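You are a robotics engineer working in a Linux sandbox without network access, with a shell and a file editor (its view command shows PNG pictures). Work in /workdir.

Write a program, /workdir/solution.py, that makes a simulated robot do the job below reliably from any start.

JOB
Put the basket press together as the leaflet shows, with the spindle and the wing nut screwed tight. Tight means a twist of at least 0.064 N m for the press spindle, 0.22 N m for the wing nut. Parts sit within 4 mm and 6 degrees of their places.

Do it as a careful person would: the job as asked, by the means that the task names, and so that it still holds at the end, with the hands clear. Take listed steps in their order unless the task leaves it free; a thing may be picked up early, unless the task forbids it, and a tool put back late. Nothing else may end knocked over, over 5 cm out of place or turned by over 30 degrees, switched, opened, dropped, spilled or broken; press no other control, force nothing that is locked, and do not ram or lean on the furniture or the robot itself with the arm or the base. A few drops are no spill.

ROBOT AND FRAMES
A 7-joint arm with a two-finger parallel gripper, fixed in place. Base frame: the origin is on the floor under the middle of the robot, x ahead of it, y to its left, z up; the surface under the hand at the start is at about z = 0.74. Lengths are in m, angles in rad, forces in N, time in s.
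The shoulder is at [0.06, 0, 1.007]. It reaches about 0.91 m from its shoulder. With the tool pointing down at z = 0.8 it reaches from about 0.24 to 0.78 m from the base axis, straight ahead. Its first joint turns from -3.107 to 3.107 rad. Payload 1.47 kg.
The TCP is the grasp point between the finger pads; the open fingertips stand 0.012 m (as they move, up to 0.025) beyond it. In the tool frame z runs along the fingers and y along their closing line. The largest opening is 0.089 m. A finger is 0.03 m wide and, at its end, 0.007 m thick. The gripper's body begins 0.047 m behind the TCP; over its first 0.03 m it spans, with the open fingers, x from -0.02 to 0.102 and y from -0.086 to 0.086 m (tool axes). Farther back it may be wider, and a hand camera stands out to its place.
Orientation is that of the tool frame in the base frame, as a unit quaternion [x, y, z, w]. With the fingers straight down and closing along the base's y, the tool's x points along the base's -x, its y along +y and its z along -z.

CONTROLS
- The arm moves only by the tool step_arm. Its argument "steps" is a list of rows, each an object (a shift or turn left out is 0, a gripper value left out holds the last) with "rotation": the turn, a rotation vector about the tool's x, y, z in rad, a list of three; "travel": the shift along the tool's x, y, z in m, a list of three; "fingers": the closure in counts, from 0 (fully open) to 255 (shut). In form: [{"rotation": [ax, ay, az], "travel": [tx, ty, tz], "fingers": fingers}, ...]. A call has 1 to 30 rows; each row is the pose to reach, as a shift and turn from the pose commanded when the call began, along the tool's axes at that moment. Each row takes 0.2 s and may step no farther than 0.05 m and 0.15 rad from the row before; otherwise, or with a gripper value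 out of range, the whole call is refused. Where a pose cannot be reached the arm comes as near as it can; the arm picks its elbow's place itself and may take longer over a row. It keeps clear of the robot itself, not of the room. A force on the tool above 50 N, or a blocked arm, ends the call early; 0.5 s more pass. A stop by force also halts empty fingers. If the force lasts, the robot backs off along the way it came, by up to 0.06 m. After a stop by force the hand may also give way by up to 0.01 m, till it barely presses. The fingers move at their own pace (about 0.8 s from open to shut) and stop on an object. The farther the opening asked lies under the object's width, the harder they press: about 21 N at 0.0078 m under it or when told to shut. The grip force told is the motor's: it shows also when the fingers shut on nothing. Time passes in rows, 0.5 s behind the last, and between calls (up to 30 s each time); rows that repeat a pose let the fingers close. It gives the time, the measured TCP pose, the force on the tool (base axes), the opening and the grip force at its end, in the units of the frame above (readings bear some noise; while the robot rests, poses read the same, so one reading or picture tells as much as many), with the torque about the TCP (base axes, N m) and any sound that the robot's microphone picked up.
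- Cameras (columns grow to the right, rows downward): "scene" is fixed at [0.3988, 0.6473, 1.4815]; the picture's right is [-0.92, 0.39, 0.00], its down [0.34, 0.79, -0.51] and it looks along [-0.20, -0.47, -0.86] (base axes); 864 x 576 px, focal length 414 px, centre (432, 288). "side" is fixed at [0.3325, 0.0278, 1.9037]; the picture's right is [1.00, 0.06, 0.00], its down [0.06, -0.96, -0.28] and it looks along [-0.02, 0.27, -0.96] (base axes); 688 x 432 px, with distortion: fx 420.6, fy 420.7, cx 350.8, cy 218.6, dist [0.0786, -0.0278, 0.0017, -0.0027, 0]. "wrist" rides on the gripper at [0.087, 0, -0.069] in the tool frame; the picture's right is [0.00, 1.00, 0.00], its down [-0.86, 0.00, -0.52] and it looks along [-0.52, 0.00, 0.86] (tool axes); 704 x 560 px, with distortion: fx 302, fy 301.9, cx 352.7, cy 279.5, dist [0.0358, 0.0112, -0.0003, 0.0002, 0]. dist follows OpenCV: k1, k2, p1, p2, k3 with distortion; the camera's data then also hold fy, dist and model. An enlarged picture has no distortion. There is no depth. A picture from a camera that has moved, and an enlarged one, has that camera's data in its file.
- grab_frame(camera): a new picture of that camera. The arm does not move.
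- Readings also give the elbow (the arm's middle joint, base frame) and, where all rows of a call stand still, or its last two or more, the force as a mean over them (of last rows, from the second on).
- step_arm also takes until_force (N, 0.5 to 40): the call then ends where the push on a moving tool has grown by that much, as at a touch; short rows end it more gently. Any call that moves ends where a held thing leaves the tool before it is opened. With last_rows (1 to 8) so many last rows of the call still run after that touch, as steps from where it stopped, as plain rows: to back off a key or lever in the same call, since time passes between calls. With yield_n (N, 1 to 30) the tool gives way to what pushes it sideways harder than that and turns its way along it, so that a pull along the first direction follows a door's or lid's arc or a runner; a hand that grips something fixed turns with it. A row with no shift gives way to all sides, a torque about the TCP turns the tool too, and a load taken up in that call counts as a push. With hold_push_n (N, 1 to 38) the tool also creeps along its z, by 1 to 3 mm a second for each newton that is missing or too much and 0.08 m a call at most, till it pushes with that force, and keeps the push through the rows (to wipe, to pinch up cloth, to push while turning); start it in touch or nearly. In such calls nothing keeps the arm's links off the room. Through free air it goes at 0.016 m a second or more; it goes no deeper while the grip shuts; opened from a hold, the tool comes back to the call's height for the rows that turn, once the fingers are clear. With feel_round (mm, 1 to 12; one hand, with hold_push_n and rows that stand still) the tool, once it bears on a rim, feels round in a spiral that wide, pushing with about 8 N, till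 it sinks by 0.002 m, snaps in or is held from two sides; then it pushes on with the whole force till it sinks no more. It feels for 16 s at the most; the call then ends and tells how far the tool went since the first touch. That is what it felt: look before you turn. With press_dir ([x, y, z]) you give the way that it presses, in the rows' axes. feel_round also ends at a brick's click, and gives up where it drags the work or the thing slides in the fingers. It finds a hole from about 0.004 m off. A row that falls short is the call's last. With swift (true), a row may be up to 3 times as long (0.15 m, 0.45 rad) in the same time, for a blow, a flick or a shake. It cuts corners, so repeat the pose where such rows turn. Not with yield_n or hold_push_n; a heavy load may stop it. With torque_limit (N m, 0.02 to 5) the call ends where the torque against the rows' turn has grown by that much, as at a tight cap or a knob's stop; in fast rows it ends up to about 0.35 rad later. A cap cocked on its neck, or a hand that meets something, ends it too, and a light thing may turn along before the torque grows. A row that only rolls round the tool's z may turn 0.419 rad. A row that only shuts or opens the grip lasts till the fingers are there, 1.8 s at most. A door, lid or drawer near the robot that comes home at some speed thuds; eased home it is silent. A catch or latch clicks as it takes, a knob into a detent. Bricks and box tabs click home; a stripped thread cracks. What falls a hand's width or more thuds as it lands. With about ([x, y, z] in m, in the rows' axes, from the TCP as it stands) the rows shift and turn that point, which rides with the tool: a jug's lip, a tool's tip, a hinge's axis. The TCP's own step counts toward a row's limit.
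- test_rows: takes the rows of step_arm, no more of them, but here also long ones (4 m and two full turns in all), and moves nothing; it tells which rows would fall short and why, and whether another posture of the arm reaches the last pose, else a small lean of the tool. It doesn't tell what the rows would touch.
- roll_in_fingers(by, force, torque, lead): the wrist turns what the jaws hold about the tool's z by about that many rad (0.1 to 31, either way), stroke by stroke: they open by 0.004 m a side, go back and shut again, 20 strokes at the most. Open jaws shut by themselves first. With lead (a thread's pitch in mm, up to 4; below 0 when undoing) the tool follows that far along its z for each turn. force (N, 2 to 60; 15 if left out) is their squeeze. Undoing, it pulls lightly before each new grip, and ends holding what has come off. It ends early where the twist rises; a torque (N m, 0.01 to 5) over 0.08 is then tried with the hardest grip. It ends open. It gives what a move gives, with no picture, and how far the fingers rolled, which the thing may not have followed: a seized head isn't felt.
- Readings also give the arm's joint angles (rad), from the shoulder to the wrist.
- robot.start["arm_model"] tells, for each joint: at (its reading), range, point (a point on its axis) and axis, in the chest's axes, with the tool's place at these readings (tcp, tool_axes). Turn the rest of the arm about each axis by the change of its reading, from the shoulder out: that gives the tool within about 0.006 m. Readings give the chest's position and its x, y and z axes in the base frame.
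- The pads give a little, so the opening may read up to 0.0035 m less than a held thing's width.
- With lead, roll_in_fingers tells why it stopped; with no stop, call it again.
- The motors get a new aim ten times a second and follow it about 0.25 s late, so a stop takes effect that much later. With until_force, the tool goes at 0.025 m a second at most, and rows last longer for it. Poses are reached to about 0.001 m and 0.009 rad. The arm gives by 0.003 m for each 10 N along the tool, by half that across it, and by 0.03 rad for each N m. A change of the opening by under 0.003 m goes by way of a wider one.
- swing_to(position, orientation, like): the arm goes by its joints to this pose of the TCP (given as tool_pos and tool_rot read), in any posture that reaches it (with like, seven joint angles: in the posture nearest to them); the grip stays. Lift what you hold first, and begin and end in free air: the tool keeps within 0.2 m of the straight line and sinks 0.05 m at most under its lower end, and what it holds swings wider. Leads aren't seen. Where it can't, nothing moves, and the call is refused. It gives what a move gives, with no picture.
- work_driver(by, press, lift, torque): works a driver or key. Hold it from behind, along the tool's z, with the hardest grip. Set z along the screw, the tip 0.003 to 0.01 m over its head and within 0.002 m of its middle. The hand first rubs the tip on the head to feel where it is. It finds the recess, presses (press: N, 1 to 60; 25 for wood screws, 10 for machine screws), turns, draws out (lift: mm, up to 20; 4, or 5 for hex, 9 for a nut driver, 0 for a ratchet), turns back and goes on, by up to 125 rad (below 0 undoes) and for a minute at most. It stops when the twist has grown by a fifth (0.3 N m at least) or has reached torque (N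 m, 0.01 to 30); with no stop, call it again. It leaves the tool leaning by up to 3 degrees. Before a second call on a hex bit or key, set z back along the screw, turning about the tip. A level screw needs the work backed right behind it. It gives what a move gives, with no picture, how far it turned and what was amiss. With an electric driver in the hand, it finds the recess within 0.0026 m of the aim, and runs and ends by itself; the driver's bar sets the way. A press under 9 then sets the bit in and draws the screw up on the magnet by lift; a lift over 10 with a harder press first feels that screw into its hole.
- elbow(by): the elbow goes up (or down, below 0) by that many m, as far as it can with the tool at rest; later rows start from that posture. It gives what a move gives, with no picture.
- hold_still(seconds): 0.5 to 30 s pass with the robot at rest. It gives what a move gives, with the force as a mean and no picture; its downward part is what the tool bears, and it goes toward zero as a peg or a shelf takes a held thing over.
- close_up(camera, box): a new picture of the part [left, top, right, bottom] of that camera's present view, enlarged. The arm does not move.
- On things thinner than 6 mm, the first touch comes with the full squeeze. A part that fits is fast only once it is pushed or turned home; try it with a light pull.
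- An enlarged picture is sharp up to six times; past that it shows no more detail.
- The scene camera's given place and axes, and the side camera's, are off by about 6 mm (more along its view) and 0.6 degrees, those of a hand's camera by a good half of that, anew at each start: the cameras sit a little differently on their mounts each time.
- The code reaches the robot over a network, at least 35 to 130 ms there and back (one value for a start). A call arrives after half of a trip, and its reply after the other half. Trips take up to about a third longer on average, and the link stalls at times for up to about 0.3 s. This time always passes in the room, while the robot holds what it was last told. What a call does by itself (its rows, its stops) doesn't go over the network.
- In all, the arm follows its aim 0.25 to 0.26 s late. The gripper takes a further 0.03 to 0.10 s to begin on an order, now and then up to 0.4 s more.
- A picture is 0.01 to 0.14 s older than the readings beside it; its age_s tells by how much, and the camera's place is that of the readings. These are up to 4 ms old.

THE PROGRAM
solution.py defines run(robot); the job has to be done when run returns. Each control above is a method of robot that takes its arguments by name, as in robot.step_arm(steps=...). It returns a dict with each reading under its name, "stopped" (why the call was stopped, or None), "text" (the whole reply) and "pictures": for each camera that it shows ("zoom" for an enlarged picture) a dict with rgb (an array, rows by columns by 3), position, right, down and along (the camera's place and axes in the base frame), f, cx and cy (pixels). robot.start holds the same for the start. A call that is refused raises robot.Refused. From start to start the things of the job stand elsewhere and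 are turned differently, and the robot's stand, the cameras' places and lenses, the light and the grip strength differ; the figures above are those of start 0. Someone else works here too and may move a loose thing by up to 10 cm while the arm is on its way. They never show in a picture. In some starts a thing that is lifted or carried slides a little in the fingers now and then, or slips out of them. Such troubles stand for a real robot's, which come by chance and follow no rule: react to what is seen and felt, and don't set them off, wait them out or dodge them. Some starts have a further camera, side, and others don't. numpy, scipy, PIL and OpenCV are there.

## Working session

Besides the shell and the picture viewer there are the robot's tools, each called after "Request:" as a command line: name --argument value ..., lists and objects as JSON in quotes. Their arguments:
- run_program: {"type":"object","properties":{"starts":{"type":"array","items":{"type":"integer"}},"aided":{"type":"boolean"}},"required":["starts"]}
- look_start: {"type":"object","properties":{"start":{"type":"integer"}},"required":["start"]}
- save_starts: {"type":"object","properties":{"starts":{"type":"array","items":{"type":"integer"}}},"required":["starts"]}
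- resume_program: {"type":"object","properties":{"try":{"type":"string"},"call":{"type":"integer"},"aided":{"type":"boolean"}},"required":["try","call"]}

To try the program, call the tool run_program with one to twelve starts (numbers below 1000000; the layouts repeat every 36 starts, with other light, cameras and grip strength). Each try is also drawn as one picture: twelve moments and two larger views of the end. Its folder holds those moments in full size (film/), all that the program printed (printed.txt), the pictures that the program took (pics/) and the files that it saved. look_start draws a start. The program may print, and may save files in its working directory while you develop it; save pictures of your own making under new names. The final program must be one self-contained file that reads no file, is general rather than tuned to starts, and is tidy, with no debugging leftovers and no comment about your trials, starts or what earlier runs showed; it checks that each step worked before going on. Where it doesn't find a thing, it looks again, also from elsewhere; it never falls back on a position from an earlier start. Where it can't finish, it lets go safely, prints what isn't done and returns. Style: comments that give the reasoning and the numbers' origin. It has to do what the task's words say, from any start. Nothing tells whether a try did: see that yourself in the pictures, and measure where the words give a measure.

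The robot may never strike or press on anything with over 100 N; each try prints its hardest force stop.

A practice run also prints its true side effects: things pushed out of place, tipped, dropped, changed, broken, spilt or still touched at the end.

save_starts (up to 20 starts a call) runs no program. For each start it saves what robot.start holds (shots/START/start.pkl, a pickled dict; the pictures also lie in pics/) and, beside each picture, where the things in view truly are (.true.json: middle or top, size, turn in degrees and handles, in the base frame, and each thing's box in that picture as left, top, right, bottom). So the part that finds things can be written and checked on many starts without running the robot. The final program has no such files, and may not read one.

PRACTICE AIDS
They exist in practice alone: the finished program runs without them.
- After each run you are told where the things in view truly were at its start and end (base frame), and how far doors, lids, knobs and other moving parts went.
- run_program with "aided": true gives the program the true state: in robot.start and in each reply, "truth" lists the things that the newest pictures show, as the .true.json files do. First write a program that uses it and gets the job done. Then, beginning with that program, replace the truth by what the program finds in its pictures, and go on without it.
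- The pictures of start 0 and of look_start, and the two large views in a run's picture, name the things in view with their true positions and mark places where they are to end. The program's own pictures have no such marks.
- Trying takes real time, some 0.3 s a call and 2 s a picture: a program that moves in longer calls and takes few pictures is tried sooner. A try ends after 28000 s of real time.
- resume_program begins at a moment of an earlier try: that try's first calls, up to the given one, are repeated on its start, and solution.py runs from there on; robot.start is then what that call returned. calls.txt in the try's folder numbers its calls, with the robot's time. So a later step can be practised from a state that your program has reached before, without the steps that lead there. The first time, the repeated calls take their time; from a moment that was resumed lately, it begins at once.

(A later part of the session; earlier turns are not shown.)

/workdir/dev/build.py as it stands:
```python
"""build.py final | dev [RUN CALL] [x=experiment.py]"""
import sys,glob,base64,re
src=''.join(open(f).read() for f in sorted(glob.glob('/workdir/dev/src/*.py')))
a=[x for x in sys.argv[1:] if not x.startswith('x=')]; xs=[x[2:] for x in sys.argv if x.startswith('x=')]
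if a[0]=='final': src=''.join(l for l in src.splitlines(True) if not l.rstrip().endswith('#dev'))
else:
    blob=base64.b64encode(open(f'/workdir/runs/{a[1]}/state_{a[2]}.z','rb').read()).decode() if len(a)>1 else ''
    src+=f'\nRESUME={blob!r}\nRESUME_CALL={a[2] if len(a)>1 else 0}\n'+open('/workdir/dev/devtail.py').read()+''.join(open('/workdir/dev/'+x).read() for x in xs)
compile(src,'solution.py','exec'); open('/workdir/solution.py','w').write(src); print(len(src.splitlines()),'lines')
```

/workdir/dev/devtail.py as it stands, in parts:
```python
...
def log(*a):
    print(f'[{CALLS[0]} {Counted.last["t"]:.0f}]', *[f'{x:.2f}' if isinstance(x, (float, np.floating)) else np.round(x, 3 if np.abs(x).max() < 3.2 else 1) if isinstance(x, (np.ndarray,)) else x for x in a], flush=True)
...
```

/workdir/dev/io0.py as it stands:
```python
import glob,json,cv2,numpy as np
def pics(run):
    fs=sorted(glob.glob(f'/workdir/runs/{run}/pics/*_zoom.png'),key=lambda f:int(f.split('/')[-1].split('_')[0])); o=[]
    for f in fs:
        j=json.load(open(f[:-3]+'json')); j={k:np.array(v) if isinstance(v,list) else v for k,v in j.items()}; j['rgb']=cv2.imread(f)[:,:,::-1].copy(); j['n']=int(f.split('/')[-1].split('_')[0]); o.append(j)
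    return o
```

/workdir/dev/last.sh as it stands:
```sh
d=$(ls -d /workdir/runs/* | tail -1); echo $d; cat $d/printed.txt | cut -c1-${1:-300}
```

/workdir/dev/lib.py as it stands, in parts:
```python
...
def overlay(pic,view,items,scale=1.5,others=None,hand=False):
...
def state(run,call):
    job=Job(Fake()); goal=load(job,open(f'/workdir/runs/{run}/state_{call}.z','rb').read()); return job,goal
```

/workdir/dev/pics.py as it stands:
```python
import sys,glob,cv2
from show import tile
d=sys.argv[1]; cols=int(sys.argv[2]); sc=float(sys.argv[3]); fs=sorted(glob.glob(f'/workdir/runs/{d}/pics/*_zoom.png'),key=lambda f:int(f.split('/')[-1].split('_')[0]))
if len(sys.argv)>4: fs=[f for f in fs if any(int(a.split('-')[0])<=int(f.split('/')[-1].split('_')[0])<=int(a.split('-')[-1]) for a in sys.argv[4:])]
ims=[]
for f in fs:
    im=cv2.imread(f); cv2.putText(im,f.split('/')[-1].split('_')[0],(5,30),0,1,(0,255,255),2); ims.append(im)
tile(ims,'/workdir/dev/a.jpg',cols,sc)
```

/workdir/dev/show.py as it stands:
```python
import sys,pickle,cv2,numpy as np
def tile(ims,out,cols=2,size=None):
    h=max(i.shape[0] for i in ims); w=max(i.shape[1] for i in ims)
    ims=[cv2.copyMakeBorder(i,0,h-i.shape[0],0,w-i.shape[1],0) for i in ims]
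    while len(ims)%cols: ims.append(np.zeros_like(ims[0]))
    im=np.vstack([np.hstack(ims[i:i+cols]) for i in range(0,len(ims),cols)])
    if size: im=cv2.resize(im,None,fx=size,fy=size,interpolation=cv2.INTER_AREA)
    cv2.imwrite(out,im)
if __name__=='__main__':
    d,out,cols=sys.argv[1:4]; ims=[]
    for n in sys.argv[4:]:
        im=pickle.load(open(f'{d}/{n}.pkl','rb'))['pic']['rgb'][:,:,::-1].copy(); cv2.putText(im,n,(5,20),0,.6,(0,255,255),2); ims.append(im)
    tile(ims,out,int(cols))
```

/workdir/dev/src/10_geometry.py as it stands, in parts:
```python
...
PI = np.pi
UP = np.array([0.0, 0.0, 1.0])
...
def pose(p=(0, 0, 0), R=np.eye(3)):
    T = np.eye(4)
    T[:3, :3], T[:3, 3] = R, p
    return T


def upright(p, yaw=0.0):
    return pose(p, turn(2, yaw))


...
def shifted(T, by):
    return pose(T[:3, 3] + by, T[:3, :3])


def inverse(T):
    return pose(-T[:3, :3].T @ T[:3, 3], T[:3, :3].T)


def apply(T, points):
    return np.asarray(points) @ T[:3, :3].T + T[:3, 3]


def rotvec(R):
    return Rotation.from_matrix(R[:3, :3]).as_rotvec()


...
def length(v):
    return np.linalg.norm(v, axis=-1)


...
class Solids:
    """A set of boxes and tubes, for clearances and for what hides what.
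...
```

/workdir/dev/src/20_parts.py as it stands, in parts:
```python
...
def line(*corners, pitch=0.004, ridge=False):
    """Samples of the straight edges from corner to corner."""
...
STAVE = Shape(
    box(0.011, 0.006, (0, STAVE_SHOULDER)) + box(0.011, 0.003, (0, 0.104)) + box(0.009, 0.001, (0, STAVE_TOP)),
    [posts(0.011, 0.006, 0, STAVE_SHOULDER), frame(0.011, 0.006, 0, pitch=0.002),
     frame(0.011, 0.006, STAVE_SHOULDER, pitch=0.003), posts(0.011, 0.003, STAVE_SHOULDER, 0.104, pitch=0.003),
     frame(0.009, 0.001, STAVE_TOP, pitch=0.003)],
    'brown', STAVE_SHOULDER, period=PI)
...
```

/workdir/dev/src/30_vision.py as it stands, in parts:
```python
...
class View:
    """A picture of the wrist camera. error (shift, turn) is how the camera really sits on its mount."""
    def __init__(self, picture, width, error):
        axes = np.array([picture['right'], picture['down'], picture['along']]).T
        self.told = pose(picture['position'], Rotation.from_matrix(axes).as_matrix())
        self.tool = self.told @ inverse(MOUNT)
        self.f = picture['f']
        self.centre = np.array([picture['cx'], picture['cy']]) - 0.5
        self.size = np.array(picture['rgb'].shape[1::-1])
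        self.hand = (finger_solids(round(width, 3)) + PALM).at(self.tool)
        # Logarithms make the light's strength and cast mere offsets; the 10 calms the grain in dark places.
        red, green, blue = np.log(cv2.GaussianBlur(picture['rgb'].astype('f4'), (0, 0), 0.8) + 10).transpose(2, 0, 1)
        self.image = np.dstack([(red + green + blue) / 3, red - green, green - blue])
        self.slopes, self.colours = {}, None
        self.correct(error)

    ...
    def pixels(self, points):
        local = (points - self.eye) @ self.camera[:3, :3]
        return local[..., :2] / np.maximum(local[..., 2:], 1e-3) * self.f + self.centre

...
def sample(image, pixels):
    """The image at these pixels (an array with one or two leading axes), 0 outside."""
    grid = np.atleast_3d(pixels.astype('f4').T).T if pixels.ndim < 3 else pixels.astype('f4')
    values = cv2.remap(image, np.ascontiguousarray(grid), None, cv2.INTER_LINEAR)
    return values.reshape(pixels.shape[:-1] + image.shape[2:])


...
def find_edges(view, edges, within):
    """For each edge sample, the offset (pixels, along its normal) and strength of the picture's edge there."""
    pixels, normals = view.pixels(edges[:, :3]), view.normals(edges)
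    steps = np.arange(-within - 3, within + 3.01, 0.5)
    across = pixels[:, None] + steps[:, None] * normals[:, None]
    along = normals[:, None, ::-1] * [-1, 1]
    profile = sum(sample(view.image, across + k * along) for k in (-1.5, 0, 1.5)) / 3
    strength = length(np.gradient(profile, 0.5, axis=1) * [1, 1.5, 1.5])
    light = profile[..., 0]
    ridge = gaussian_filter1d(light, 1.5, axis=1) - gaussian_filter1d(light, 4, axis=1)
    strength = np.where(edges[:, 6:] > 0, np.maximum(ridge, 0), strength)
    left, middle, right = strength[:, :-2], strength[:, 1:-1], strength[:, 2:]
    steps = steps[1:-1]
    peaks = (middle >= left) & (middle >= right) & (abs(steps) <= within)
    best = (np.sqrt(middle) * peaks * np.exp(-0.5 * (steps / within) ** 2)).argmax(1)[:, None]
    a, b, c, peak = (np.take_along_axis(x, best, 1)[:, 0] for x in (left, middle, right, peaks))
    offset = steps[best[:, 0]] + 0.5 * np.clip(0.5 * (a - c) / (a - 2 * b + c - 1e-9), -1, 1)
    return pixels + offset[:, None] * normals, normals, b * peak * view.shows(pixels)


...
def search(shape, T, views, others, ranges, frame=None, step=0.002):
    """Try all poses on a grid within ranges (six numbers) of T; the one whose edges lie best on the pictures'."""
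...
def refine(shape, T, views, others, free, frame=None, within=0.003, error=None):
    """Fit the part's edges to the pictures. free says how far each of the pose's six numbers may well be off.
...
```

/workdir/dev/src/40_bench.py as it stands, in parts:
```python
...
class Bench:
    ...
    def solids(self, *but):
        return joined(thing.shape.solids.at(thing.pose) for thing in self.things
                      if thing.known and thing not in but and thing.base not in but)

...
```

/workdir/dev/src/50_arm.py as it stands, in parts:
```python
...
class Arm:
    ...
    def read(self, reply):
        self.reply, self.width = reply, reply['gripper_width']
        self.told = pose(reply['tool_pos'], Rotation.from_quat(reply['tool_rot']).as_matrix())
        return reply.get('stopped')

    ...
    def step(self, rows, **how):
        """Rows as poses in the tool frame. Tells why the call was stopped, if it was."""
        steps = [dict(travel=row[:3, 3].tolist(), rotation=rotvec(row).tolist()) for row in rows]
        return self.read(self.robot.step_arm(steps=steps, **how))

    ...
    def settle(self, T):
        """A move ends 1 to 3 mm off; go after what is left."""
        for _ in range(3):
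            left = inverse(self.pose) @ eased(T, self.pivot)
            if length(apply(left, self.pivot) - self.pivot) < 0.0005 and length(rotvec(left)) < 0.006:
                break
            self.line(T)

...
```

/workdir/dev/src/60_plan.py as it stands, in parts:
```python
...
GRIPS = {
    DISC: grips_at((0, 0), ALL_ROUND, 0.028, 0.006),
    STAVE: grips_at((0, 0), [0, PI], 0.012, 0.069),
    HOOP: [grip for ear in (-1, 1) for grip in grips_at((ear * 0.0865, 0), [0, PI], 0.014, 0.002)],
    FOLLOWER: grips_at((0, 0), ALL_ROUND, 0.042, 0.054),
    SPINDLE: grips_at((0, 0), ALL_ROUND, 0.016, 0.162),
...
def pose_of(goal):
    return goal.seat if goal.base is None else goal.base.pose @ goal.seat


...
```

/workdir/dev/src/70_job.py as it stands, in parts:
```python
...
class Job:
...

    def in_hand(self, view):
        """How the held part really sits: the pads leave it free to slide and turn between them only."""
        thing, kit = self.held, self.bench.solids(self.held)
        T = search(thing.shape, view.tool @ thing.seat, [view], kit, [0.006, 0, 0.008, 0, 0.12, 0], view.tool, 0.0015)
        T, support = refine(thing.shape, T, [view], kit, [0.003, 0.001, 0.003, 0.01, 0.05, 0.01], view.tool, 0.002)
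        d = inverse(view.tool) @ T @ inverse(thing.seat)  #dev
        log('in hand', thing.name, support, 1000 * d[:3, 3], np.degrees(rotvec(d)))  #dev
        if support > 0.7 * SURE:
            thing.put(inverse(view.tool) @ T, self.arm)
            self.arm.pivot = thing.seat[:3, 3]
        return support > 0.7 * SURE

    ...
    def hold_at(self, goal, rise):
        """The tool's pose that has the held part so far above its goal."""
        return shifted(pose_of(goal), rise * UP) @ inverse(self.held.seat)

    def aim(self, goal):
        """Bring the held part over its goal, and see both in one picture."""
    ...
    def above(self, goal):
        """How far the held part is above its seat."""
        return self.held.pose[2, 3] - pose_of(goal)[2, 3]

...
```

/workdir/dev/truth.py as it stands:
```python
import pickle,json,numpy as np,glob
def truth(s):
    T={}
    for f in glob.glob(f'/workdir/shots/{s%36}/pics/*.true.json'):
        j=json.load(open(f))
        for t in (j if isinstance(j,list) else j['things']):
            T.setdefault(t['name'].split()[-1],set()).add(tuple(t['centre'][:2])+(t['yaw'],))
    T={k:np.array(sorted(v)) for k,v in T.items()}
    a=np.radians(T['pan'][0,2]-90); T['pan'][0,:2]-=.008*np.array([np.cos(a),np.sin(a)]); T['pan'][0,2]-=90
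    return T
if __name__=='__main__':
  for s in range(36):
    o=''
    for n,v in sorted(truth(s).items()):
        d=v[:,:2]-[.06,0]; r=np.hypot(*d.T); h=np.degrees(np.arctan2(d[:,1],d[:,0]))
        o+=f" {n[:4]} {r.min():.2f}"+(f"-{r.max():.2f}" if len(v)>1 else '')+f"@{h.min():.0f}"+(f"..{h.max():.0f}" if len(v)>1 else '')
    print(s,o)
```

Request:
run_program --starts '[23]'

```text
start 23: the program crashed; ended at 199 s after 128 calls; force stops 0; side effects: bp stave4 is still touched; bp stave5 is still touched; picture: runs/014_start23/film.png
truly, at the start (base frame, m): press pan middle [0.491, 0.046, 0.773], turned -73.0 degrees; oak stave middle [0.461, 0.454, 0.801], turned -94.0 degrees; oak stave middle [0.458, 0.409, 0.801], turned -94.0 degrees; oak stave middle [0.455, 0.363, 0.801], turned -94.0 degrees; oak stave middle [0.452, 0.317, 0.801], turned -94.0 degrees; oak stave middle [0.449, 0.271, 0.801], turned -94.0 degrees; oak stave middle [0.446, 0.225, 0.801], turned -94.0 degrees; oak stave middle [0.525, 0.45, 0.801], turned -94.0 degrees; oak stave middle [0.522, 0.404, 0.801], turned -94.0 degrees; oak stave middle [0.519, 0.359, 0.801], turned -94.0 degrees; oak stave middle [0.516, 0.313, 0.801], turned -94.0 degrees; oak stave middle [0.513, 0.267, 0.801], turned -94.0 degrees; oak stave middle [0.51, 0.221, 0.801], turned -94.0 degrees; press hoop middle [0.763, 0.297, 0.747], turned 76.0 degrees; drain disc middle [0.656, -0.352, 0.752], turned 163.0 degrees; press follower middle [0.667, -0.198, 0.777], turned -100.0 degrees
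truly, at the end (base frame, m): press pan middle [0.491, 0.046, 0.773], turned -73.0 degrees; oak stave middle [0.461, 0.455, 0.801], turned -94.0 degrees; oak stave middle [0.458, 0.409, 0.801], turned -94.0 degrees; oak stave middle [0.455, 0.363, 0.801], turned -94.0 degrees; oak stave middle [0.548, 0.008, 0.864], turned -133.0 degrees; oak stave middle [0.56, 0.033, 0.84], turned -103.0 degrees; oak stave middle [0.559, 0.066, 0.84], turned 107.0 degrees; oak stave middle [0.525, 0.451, 0.801], turned -94.0 degrees; oak stave middle [0.522, 0.405, 0.801], turned -94.0 degrees; oak stave middle [0.519, 0.359, 0.801], turned -94.0 degrees; oak stave middle [0.516, 0.313, 0.801], turned -94.0 degrees; oak stave middle [0.513, 0.267, 0.801], turned -94.0 degrees; oak stave middle [0.542, 0.093, 0.84], turned 137.0 degrees; press hoop middle [0.763, 0.297, 0.747], turned 76.0 degrees; drain disc middle [0.501, 0.048, 0.797], turned -151.0 degrees; press follower middle [0.667, -0.198, 0.777], turned -100.0 degrees
  0.     0.    -0.   ] pan
[65 108] track rack 0.71 [-0.061  0.274] -0.00
[74 119] gripped 11.80 [ 0.306 -1.096  0.766] [1.4, -0.5, 0.1]
[77 123] in hand stave 0.84 [-3.4 -0.1  2.7] [0.143 0.509 0.009]
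[77 123] track pan 0.83 [0.567 0.441] -0.00
[82 133] lowered None -1.81 [-0.558 -1.291] [-0.3, -3.5, 1.7]
[85 136] track pan 0.82 [-0.244  0.369] -0.00
[85 136] seated stave 0.72 [ 0.002  0.048 -0.039] [-0.012  0.045  0.128]
[85 136] == fit stave q [ 0.   0.1  0.1  2.  -0.   1.1 -1.3]
[85 136] take stave [0.51  0.22  0.746] pick [ 0.501  0.455  0.84   1.052  0.     0.    -0.   ] place [ 0.491  0.189  0.879 -0.949  0.     0.     0.   ] pan
[88 139] track rack 0.73 [ 0.197 -0.236] 0.00
[97 149] gripped 11.90 [ 0.281 -0.144  0.569] [-0.2, 0.0, -0.4]
[100 155] in hand stave 0.72 [-0.63   0.118  0.242] [-0.065 -0.49   0.106]
[100 155] track pan 0.79 [-0.061 -0.235] 0.00
[105 165] lowered None -0.41 [-0.851  0.886] [-1.7, -0.3, 2.7]
[108 168] track pan 0.80 [-0.123  0.066] -0.00
[108 168] seated stave 0.68 [ 0.297  0.24  -0.591] [-0.039 -0.251 -0.236]
[108 168] == fit stave q [ 0.1  0.1  0.1  2.  -0.   1.1  1. ]
[108 168] take stave [0.452 0.316 0.746] pick [0.504 0.678 0.84  0.831 0.    0.    0.   ] place [0.484 0.009 0.879 0.803 0.    0.    0.   ] pan
[111 174] track rack 0.70 [0.016 0.248] -0.00
[120 185] gripped 11.70 [ 0.469 -0.634 -0.448] [-1.1, -0.4, 0.2]
[123 190] in hand stave 0.80 [-5.8 -0.3  5.1] [-0.076  1.848 -0.089]
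[123 190] track pan 0.77 [ 0.376 -0.278] 0.00
[127 198] lowered stopped in row 4: the force on the tool changed by as much as was asked; the commanded pose now lies on the row's line, as far along as the tool got 21.48 [ 0.662 -0.237] [0.1, 0.0, 1.1]
[128 199] pushed None 21.27 [ 1.323 -0.582] [-0.4, -1.7, 7.8]
Traceback (most recent call last):
  File "solution.py", line 1349, in run
    job.work()
    ~~~~~~~~^^
  File "solution.py", line 1336, in work
    self.fit_staves()
    ~~~~~~~~~~~~~~~^^
  File "solution.py", line 1328, in fit_staves
    self.fit(stave, [Goal(bench.pan, socket @ spin(yaw), SOCKET_TOP - FLOOR) for yaw in (0, PI)])
    ~~~~~~~~^^^^^^^^^^^^^^^^^^^^^^^^^^^^^^^^^^^^^^^^^^^^^^^^^^^^^^^^^^^^^^^^^^^^^^^^^^^^^^^^^^^^^
  File "solution.py", line 1308, in fit
    raise Mishap('stuck')
<run_path>.Mishap: stuck
```

```bash
cd /workdir/dev; bash last.sh 220 | head -40; python3 pics.py 014_start23 4 .7 50-130
```

```text
/workdir/runs/014_start23
[18 39] == fit drain disc q [ 0.1 -0.3  0.   2.3  0.   0.8 -0. ]
[18 39] take drain disc [ 0.656 -0.353  0.74 ] pick [ 0.692 -0.535  0.771 -0.25   0.     0.    -0.   ] place [ 0.441  0.107  0.816 -0.079  0.     0.     0.   ] pan
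[21 47] track drain disc 0.83 [-0.118 -0.55 ] 0.00
[27 55] gripped 28.20 [-0.017 -0.047  0.478] [0.7, -0.7, -0.7]
[30 60] in hand drain disc 0.73 [-1.296  0.092 -0.421] [-0.026  0.744 -0.005]
[30 60] track pan 0.94 [ 0.35 -0.13] 0.00
[35 68] lowered stopped in row 10: the force on the tool changed by as much as was asked; the commanded pose now lies on the row's line, as far along as the tool got 0.31 [ 0.215 -0.293] [0.5, 0.8, -2.2]
[38 70] track pan 0.88 [ 0.048 -0.064] -0.00
[38 70] seated drain disc 0.85 [ 0.894 -0.125 -0.647] [-0.088  0.692  0.003]
[38 70] == fit stave q [ 0.1  0.1  0.1  2.3 -0.   0.8  0.1]
[38 70] take stave [0.446 0.224 0.746] pick [ 0.447  0.525  0.84   0.987  0.     0.    -0.   ] place [ 0.503  0.129  0.879 -1.41   0.     0.     0.   ] pan
[41 74] track rack 0.70 [0.191 0.375] -0.00
[50 85] gripped 12.00 [-0.058  0.089  0.422] [0.1, 0.1, 1.0]
[53 92] in hand stave 0.81 [-5.7 -0.1  4. ] [ 0.149  1.942 -0.03 ]
[53 92] track pan 0.90 [-0.565 -0.047] -0.00
[58 97] lowered stopped in row 7: the force on the tool changed by as much as was asked; the commanded pose now lies on the row's line, as far along as the tool got 13.53 [-0.033  1.861] [0.3, -0.1, -0.4]
[59 99] pushed None -1.94 [0.232 2.489] [-1.1, 2.4, 1.4]
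[62 102] track pan 0.86 [ 0.174 -0.298] 0.00
[62 102] seated stave 0.70 [ 0.08  -0.146  0.139] [ 0.005  0.005 -0.11 ]
[62 102] == fit stave q [ 0.1  0.1 -0.   1.9  0.   1.1  1.4]
[62 102] take stave [0.449 0.27  0.746] pick [0.474 0.606 0.84  0.903 0.    0.    0.   ] place [ 0.5    0.064  0.879  1.273  0.     0.    -0.   ] pan
[65 108] track rack 0.71 [-0.061  0.274] -0.00
[74 119] gripped 11.80 [ 0.306 -1.096  0.766] [1.4, -0.5, 0.1]
[77 123] in hand stave 0.84 [-3.4 -0.1  2.7] [0.143 0.509 0.009]
[77 123] track pan 0.83 [0.567 0.441] -0.00
[82 133] lowered None -1.81 [-0.558 -1.291] [-0.3, -3.5, 1.7]
[85 136] track pan 0.82 [-0.244  0.369] -0.00
[85 136] seated stave 0.72 [ 0.002  0.048 -0.039] [-0.012  0.045  0.128]
[85 136] == fit stave q [ 0.   0.1  0.1  2.  -0.   1.1 -1.3]
[85 136] take stave [0.51  0.22  0.746] pick [ 0.501  0.455  0.84   1.052  0.     0.    -0.   ] place [ 0.491  0.189  0.879 -0.949  0.     0.     0.   ] pan
[88 139] track rack 0.73 [ 0.197 -0.236] 0.00
[97 149] gripped 11.90 [ 0.281 -0.144  0.569] [-0.2, 0.0, -0.4]
[100 155] in hand stave 0.72 [-0.63   0.118  0.242] [-0.065 -0.49   0.106]
[100 155] track pan 0.79 [-0.061 -0.235] 0.00
[105 165] lowered None -0.41 [-0.851  0.886] [-1.7, -0.3, 2.7]
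[108 168] track pan 0.80 [-0.123  0.066] -0.00
[108 168] seated stave 0.68 [ 0.297  0.24  -0.591] [-0.039 -0.251 -0.236]
[108 168] == fit stave q [ 0.1  0.1  0.1  2.  -0.   1.1  1. ]
[108 168] take stave [0.452 0.316 0.746] pick [0.504 0.678 0.84  0.831 0.    0.    0.   ] place [0.484 0.009 0.879 0.803 0.    0.    0.   ] pan
```

View /workdir/dev/a.jpg

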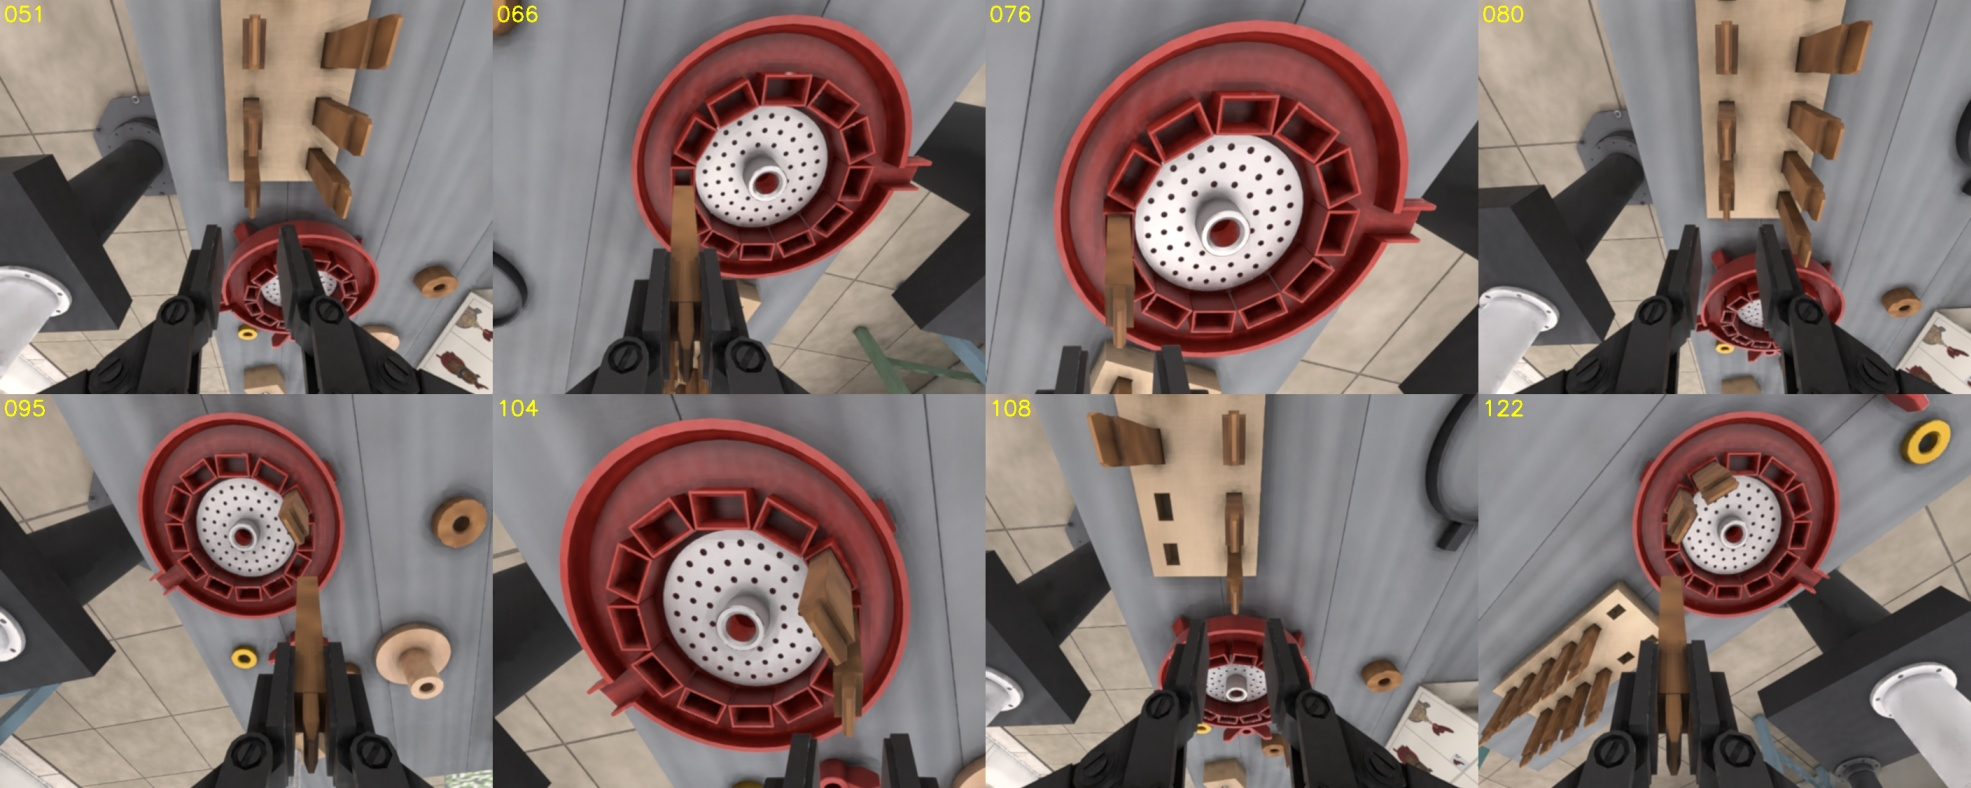

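```bash
cd /workdir/dev; python3 - <<'EOF'
s=open('src/30_vision.py').read()
s=s.replace("""        red, green, blue = np.log(cv2.GaussianBlur(picture['rgb'].astype('f4'), (0, 0), 0.8) + 10).transpose(2, 0, 1)
""","""        self.rgb = cv2.GaussianBlur(picture['rgb'].astype('f4'), (0, 0), 0.8) + 10
        red, green, blue = np.log(self.rgb).transpose(2, 0, 1)
""")
s=s.replace("""    profile = sum(sample(view.image, across + k * along) for k in (-1.5, 0, 1.5)) / 3
    strength = length(np.gradient(profile, 0.5, axis=1) * [1, 1.5, 1.5])
    light = profile[..., 0]
""","""    # Plain values here: on logarithms a blurred edge would seem shifted to its dark side.
    profile = sum(sample(view.rgb, across + k * along) for k in (-1.5, 0, 1.5))
    profile /= profile.mean(1, keepdims=True) + 1e-6
    light = profile.mean(2)
    strength = length(np.gradient(np.dstack([light, 1.5 * np.diff(profile)]), 0.5, axis=1))
""")
open('src/30_vision.py','w').write(s)
EOF
cat > t8.py <<'EOF'
from lib import *
job,goal=state('014_start23',127-1) if 0 else state('014_start23',38)
err=job.arm.error; print(1000*err)
P={p['n']:p for p in pics('014_start23')}; print(list(P))
ims=[]
for n in [66,95,122,list(P)[-1]]:
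    v=View(P[n],.012,err); T0=v.tool@inverse(GRIPS[STAVE][0].seat)
    def show(T,q): d=inverse(v.tool)@T@inverse(T0)@v.tool; return f"{q:.2f} {(1000*d[:3,3]).round(1)} {np.degrees(rotvec(d)).round(1)} foot {(1000*(inverse(v.tool)@(T-T0))[:3,3]).round(1)}"
    T,q=refine(STAVE,T0,[v],Solids(),[.003,.001,.003,.01,.05,.01],v.tool,.002); print(n,'loose',show(T,q))
    T=search(STAVE,T0,[v],Solids(),[0,0,.01,0,.12,0],v.tool,.0012); print('   search',show(T,0))
    T,q=refine(STAVE,T,[v],Solids(),[.0005,.001,.003,.01,.05,.01],v.tool,.002); print('   tight',show(T,q))
    im=overlay(P[n],v,[(STAVE,T)],2.2); u=(v.pixels(apply(T,[0,0,.06]))*2.2).astype(int); ims.append(im[max(0,u[1]-330):u[1]+330,u[0]-150:u[0]+150])
tile(ims,'a.jpg',4,1.3)
EOF
python3 t8.py; python3 t5.py 19 31 35 9
```

```text
[-1.078 -1.039  5.067 -2.135 -5.429  5.602]
[4, 7, 9, 12, 14, 17, 20, 22, 26, 37, 47, 51, 66, 76, 80, 95, 104, 108, 122, 131, 135, 148]
66 loose 0.79 [-0.5  0.2  0.3] [ 0.1 -0.5 -0.1] foot [-1.4  0.1  0.3]
   search 0.00 [-0.  0.  0.] [-0.  -1.4  0. ] foot [-2.3  0.  -0. ]
   tight 0.79 [-0.   0.2  0.1] [ 0.1 -0.7 -0.1] foot [-1.3  0.1  0. ]
95 loose 0.73 [ 1.1  0.  -0. ] [ 0.2 -0.7  0. ] foot [-0.1 -0.3 -0.1]
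   search 0.00 [-0.  -0.   2.2] [-0.  -1.4 -0. ] foot [-2.3 -0.   2.2]
   tight 0.82 [0.  0.1 1.7] [ 0.2 -0.6 -0. ] foot [-1.  -0.3  1.7]
122 loose 0.76 [-0.   0.   0.2] [ 0.  -0.9 -0. ] foot [-1.5  0.   0.2]
   search 0.00 [-0.  -0.   1.1] [-0.  -2.1 -0. ] foot [-3.4 -0.   1. ]
   tight 0.78 [0.  0.  0.5] [ 0. -1. -0.] foot [-1.6  0.   0.4]
148 loose 0.80 [0.1 0.2 0.5] [ 0.2 -0.5 -0.1] foot [-0.8 -0.2  0.5]
   search 0.00 [-0.   0.   1.1] [ 0.  -0.7 -0. ] foot [-1.1  0.   1.1]
   tight 0.81 [-0.   0.2  1.3] [ 0.3 -0.7 -0.1] foot [-1.2 -0.2  1.3]
19 [-0.019 -0.003] [ 1.8  0.1 -1.8 -4.2  3.1 -3.5] 0.1 1.0 3.4
     rack:0.61 foll:0.78(1.1) stan:0.75 hoop:0.82(1.1) drai:0.81(1.9) wing:0.75 wash:0.90 bloc:0.90 bloc:0.88 staves 0.8 12.2
    room 12.6
31 [-0.03  -0.034] [-2.5  0.6 -4.5 -3.6 -3.1 -3.1] 0.3 0.9 3.1
     rack:0.64 foll:0.87(1.1) stan:0.74 hoop:0.80(0.2) drai:0.81(1.8) wing:0.76 wash:0.91 bloc:0.84 bloc:0.91 staves 0.9 12.2
    room 12.6
35 [ 0.022 -0.023] [  0.5  -1.2 -11.1   5.6  -5.6  -3. ] -0.1 1.1 3.3
     rack:0.62 foll:0.84(1.5) stan:0.78 hoop:0.71(1.1) drai:0.81(1.5) wing:0.79 wash:0.94 bloc:0.91 bloc:0.90 staves 1.3 13.1
    room 13.6
9 [-0.067 -0.074] [ 1.1  1.3 -1.7  2.  -1.1 -2.9] 0.2 1.0 3.0
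     rack:0.60 foll:0.83(1.4) stan:0.72 hoop:0.79(1.8) drai:0.78(0.4) wing:0.82 wash:0.86 bloc:0.91 bloc:0.88 staves 1.7 11.5
    room 11.9
```

```bash
cd /workdir/dev; ls ../runs/014_start23 | tr '\n' ' '; python3 - <<'EOF'
s=open('src/70_job.py').read()
old=s[s.index("    def in_hand(self, view):"):s.index("        d = inverse(view.tool) @ T @ inverse(thing.seat)  #dev")]
new='''    def in_hand(self, view):
        """How the held part really sits. Between the pads it can only slide and turn, and it slides downward."""
        thing, kit = self.held, self.bench.solids(self.held)
        jaws = upright(view.tool[:3, 3], np.arctan2(view.tool[1, 1], view.tool[0, 1]) - PI / 2)
        T = search(thing.shape, view.tool @ thing.seat, [view], kit, [0, 0, 0.012, 0, 0.15, 0], jaws, 0.0012)
        T, support = refine(thing.shape, T, [view], kit, [0.001, 0.001, 0.003, 0.01, 0.05, 0.01], jaws, 0.002)
'''
s=s.replace(old,new)
open('src/70_job.py','w').write(s)
EOF
cat > x1.py <<'EOF'
def experiment(job, goal):
    arm=job.arm
    job.held.seat=inverse(job.grip.seat); arm.pivot=job.held.seat[:3,3]
    job.aim(goal)
    r=arm.robot; p=apply(job.held.pose,[0,0,.03]); c=r.start['pictures']['scene'] if 'scene' in r.start.get('pictures',{}) else r.grab_frame(camera='scene')['pictures']['scene']
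    d=p-np.array(c['position']); u=np.array([d@c['right'],d@c['down']])/(d@c['along'])*c['f']+[c['cx'],c['cy']]
    r.close_up(camera='scene',box=[int(u[0]-72),int(u[1]-48),int(u[0]+72),int(u[1]+48)])
    ax=arm.pose[:3,0].copy(); ay=arm.pose[:3,1].copy(); ax[2]=ay[2]=0
    for dx,dy in [(0,0),(1.5,0),(-1.5,0),(3,0),(-3,0),(0,1.5),(0,-1.5),(0,3),(0,-3)]:
        off=(dx*ax+dy*ay)/1000
        mouth=shifted(job.hold_at(goal,goal.entry+.004),off)
        arm.line(mouth,until_force=8); arm.settle(mouth)
        def where(): d=(job.held.pose-pose_of(goal))[:3,3]*1000; f=np.array(arm.reply['wrist_force']); return f"at x{d@ax:.1f} y{d@ay:.1f} z{d[2]:.1f} f x{f@ax:.1f} y{f@ay:.1f} z{f[2]:.1f}"
        w0=where()
        arm.step([np.eye(4)]*10,hold_push_n=8,yield_n=1.5); log((dx,dy),w0,'->',where(),arm.reply['stopped'])
        if dx==0 and dy==0: print(arm.reply['text'])
        arm.line(shifted(arm.pose,(goal.entry+.004-job.above(goal))*UP),pace=.008)
EOF
python3 build.py dev 014_start23 126 x=x1.py
```

```text
calls.txt film film.png pics printed.txt solution.py state_104.z state_108.z state_126.z state_18.z state_34.z state_38.z state_57.z state_62.z state_81.z state_85.z 1410 lines
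```

Request:
resume_program --try "014_start23" --call 126

```text
start 23: the program ran to its end; ended at 258 s after 58 calls; force stops 0; side effects: bp stave4 is still touched; picture: runs/015_start23/film.png
truly, at the start (base frame, m): press pan middle [0.491, 0.046, 0.773], turned -73.0 degrees; oak stave middle [0.461, 0.454, 0.801], turned -94.0 degrees; oak stave middle [0.458, 0.409, 0.801], turned -94.0 degrees; oak stave middle [0.455, 0.363, 0.801], turned -94.0 degrees; oak stave middle [0.452, 0.317, 0.801], turned -94.0 degrees; oak stave middle [0.449, 0.271, 0.801], turned -94.0 degrees; oak stave middle [0.446, 0.225, 0.801], turned -94.0 degrees; oak stave middle [0.525, 0.45, 0.801], turned -94.0 degrees; oak stave middle [0.522, 0.404, 0.801], turned -94.0 degrees; oak stave middle [0.519, 0.359, 0.801], turned -94.0 degrees; oak stave middle [0.516, 0.313, 0.801], turned -94.0 degrees; oak stave middle [0.513, 0.267, 0.801], turned -94.0 degrees; oak stave middle [0.51, 0.221, 0.801], turned -94.0 degrees; press hoop middle [0.763, 0.297, 0.747], turned 76.0 degrees; drain disc middle [0.656, -0.352, 0.752], turned 163.0 degrees; press follower middle [0.667, -0.198, 0.777], turned -100.0 degrees
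truly, at the end (base frame, m): press pan middle [0.491, 0.046, 0.773], turned -73.0 degrees; oak stave middle [0.461, 0.454, 0.801], turned -94.0 degrees; oak stave middle [0.458, 0.409, 0.801], turned -94.0 degrees; oak stave middle [0.455, 0.363, 0.801], turned -94.0 degrees; oak stave middle [0.545, 0.009, 0.862], turned -133.0 degrees; oak stave middle [0.559, 0.033, 0.84], turned -104.0 degrees; oak stave middle [0.598, 0.11, 0.746], turned 51.0 degrees; oak stave middle [0.525, 0.45, 0.801], turned -94.0 degrees; oak stave middle [0.522, 0.404, 0.801], turned -94.0 degrees; oak stave middle [0.519, 0.359, 0.801], turned -94.0 degrees; oak stave middle [0.516, 0.313, 0.801], turned -94.0 degrees; oak stave middle [0.513, 0.267, 0.801], turned -94.0 degrees; oak stave middle [0.542, 0.093, 0.84], turned 136.0 degrees; press hoop middle [0.763, 0.297, 0.747], turned 76.0 degrees; drain disc middle [0.501, 0.048, 0.797], turned -151.0 degrees; press follower middle [0.667, -0.198, 0.777], turned -100.0 degrees
[128 195] in hand stave 0.50 [ 0.083 -0.123 -2.814] [-0.5 -7.3  0.1]
[128 195] track pan 0.69 [0.024 0.195] 0.00
[135 205] (0, 0) at x1.1 y1.1 z26.4 f x-1.0 y0.4 z18.4 -> at x-0.3 y0.2 z26.4 f x-0.6 y-0.4 z7.8 None
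t: 205.1
tool_pos: [0.544, 0.0055, 0.9023]
tool_rot: [0.916, 0.397, 0.057, -0.027]
wrist_force: [-0.7, -0.1, 7.8]
mean force: [0.99, -0.13, 9.11]
moment: [0.08, -0.03, 0.0]
gripper_width: 0.0118
grip_force: 23.1
joint angles: [-0.056, 0.07, 0.033, 2.178, 0.127, 0.817, -0.925]
elbow: [0.1333, -0.0033, 1.2959]
joints allow a turn about the tool's z of: [4.014, -2.094]
chest position: [-0.0001, -0.0, 1.0068]
chest axes: [[1.0, 0.0, 0.0001], [0.0, 1.0, 0.0], [-0.0001, 0.0, 1.0]]
[141 212] (1.5, 0) at x2.0 y0.4 z26.3 f x-4.1 y1.2 z12.2 -> at x2.2 y0.0 z26.2 f x-1.7 y0.5 z6.7 None
[147 218] (-1.5, 0) at x-1.9 y-0.7 z25.8 f x-0.3 y-1.1 z6.8 -> at x-2.1 y-0.3 z25.8 f x-0.5 y-0.6 z7.6 None
[153 224] (3, 0) at x3.7 y0.5 z25.9 f x-2.5 y-0.6 z6.6 -> at x3.7 y0.5 z25.9 f x-2.3 y0.4 z7.2 None
[159 231] (-3, 0) at x-3.2 y0.2 z26.7 f x-0.5 y-0.4 z0.5 -> at x-1.4 y2.2 z25.4 f x-1.2 y-1.5 z6.7 None
[165 238] (0, 1.5) at x0.5 y0.4 z25.6 f x-1.3 y-0.2 z4.8 -> at x1.1 y0.8 z25.5 f x-1.7 y-0.3 z6.9 None
[171 244] (0, -1.5) at x-0.8 y-2.1 z25.6 f x-0.4 y-0.3 z4.2 -> at x-0.4 y-1.9 z25.5 f x-0.8 y-0.3 z7.7 None
[177 250] (0, 3) at x-0.6 y3.9 z25.4 f x0.1 y0.1 z3.6 -> at x-0.5 y3.9 z25.5 f x-0.5 y0.3 z8.8 None
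[183 257] (0, -3) at x-0.3 y-3.0 z25.3 f x-1.5 y3.8 z3.3 -> at x0.5 y-2.8 z25.6 f x-2.7 y1.8 z6.8 None
```

```bash
cd /workdir/dev; python3 pics.py 015_start23 2 1; ls ../runs/015_start23/pics ../runs/015_start23/film; cat ../runs/015_start23/calls.txt | sed -n 124,136p
```

```text
../runs/015_start23/film:
00_0s.png
01_23s.png
02_49s.png
03_65s.png
04_84s.png
05_100s.png
06_120s.png
07_144s.png
08_174s.png
09_195s.png
10_231s.png
11_258s.png

../runs/015_start23/pics:
155_zoom.json
155_zoom.png
156_scene.json
156_scene.png
157_zoom.json
157_zoom.png
124 192.2 s step_arm
125 192.9 s step_arm
126 193.7 s step_arm
127 194.8 s step_arm
128 194.9 s close_up
129 195.2 s grab_frame
130 195.3 s close_up
131 200.2 s step_arm
132 200.9 s step_arm
133 201.7 s step_arm
134 202.5 s step_arm
135 205.1 s step_arm
136 205.8 s step_arm
```

View /workdir/dev/a.jpg

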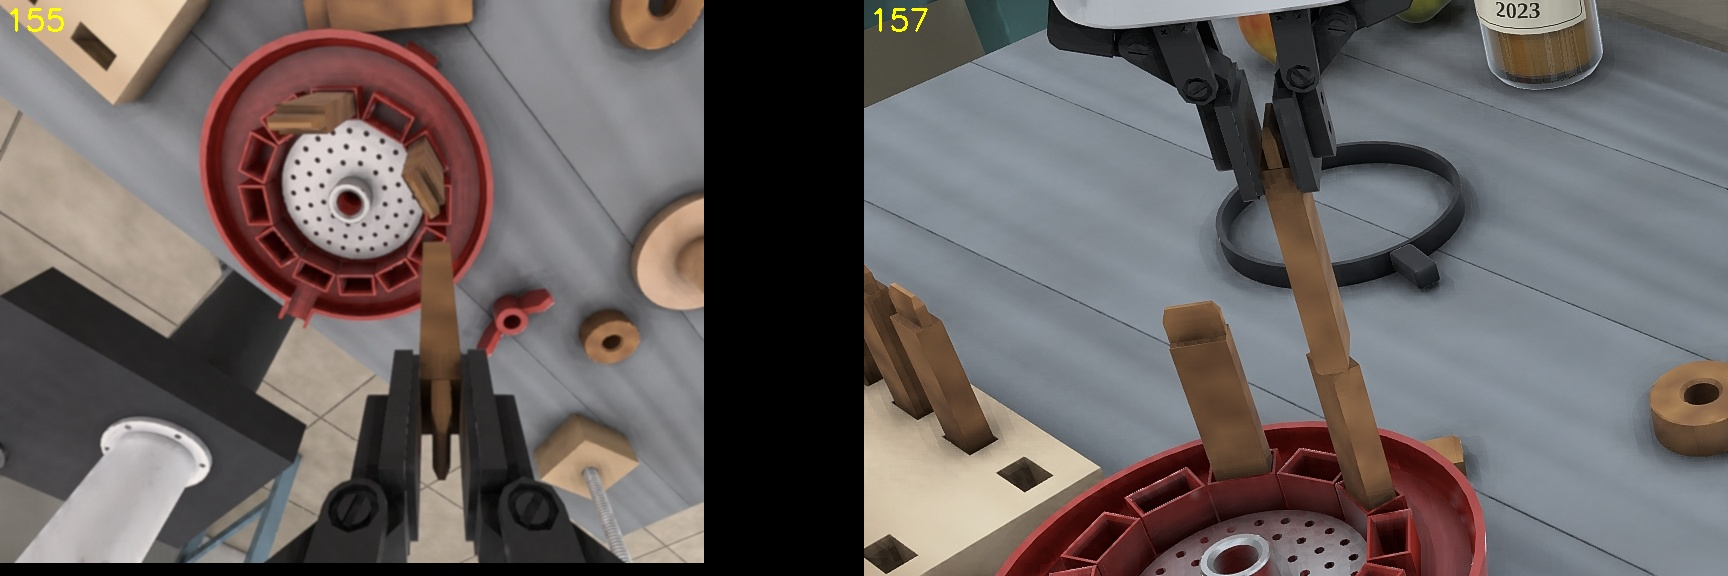

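```bash
cd /workdir/dev; cat > t8.py <<'EOF'
from lib import *
job,goal=state('014_start23',126)
err=job.arm.error
p=pics('015_start23')[0]; ims=[]
v=View(p,.012,err); T0=v.tool@inverse(job.grip.seat); kit=job.bench.solids(job.held)
def show(T,q): d=inverse(v.tool)@T@inverse(T0)@v.tool; return f"{q:.2f} {(1000*d[:3,3]).round(1)} {np.degrees(rotvec(d)).round(1)} foot {(1000*(inverse(v.tool)@(T-T0))[:3,3]).round(1)}"
jaws = upright(v.tool[:3, 3], np.arctan2(v.tool[1, 1], v.tool[0, 1]) - PI / 2)
T1,q=refine(STAVE,T0,[v],kit,[.001,.001,.003,.01,.05,.01],jaws,.002); print('loose',show(T1,q))
T2=search(STAVE,T0,[v],kit,[0,0,.012,0,.15,0],jaws,.0012); print('   search',show(T2,0))
T3,q=refine(STAVE,T2,[v],kit,[.001,.001,.003,.01,.05,.01],jaws,.002); print('   tight',show(T3,q))
for T in (T0,T1,T3):
    im=overlay(p,v,[(STAVE,T)],3,hand=True); u=(v.pixels(apply(T0,[0,0,.07]))*3).astype(int); ims.append(im[max(0,u[1]-400):u[1]+480,u[0]-220:u[0]+220])
tile(ims,'a.jpg',3,1.1)
EOF
python3 t8.py
```

```text
loose 0.50 [-0.   0.   0.2] [ 0.2  0.4 -0. ] foot [ 0.6 -0.4  0.1]
   search 0.00 [ 0.  -0.  -3.3] [-0.  -7.9  0. ] foot [-12.9  -0.   -4.2]
   tight 0.50 [ 0.1 -0.1 -2.8] [-0.5 -7.3  0.1] foot [-11.8   0.7  -3.6]
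```

View /workdir/dev/a.jpg

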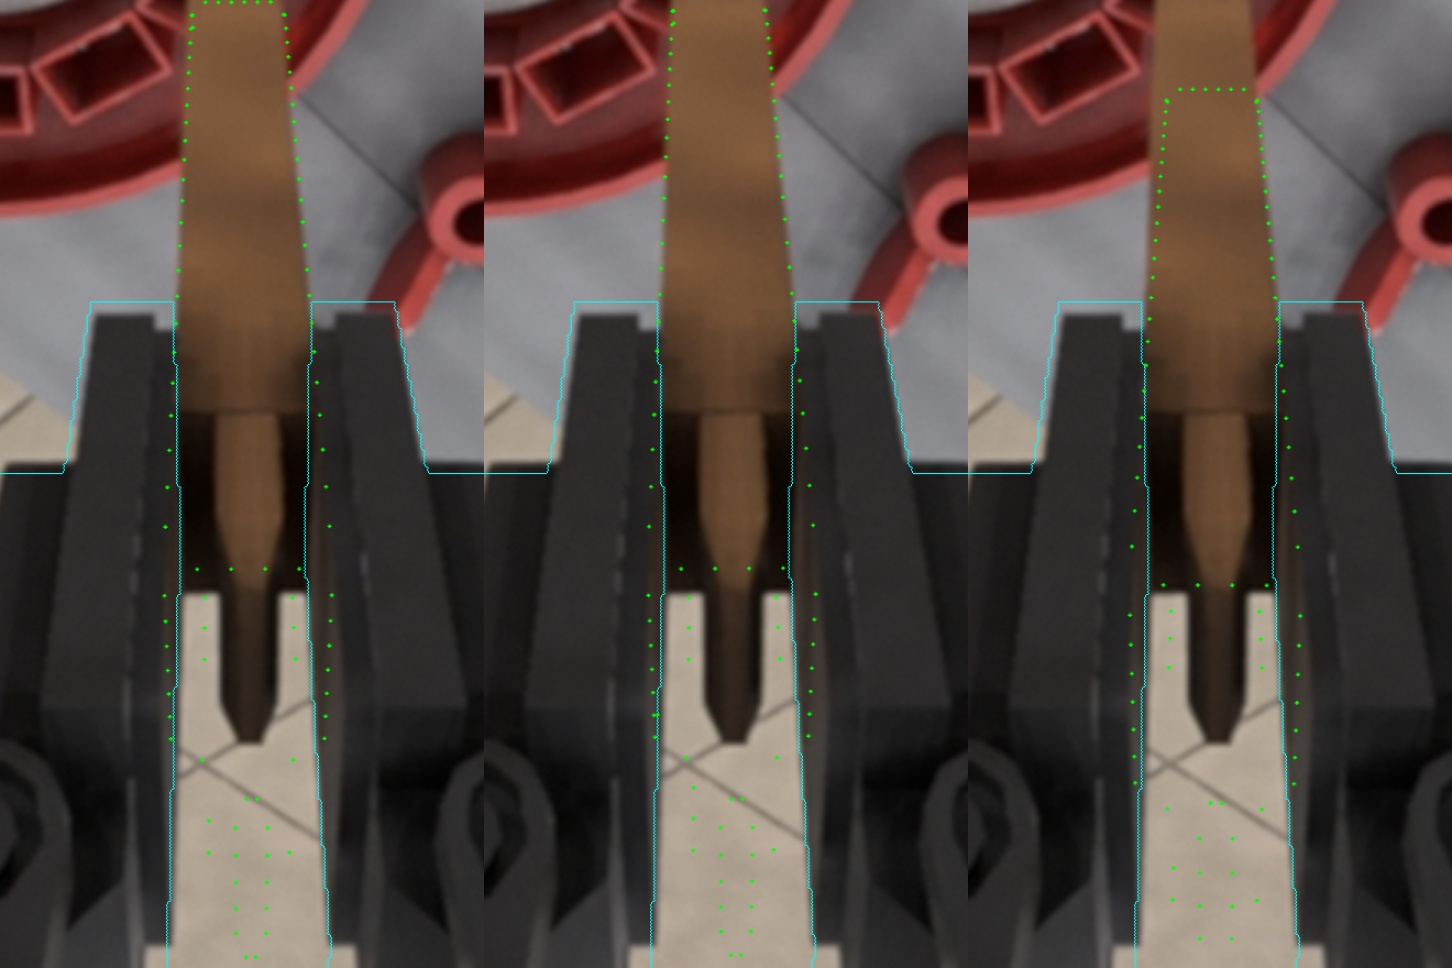

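```bash
cd /workdir/dev; python3 - <<'EOF'
import cv2
from show import tile
a=cv2.imread('../runs/015_start23/pics/157_zoom.png'); b=cv2.imread('../runs/015_start23/pics/155_zoom.png'); c=cv2.imread('../runs/014_start23/pics/066_zoom.png')
f=lambda im,x,y,w=50:cv2.resize(im[y-w:y+w,x-w:x+w],(600,600),interpolation=cv2.INTER_CUBIC)
tile([f(a,465,355),f(b,437,255,30),f(c,272,275,30)],'a.jpg',3)
EOF
```

```text
(no output)
```

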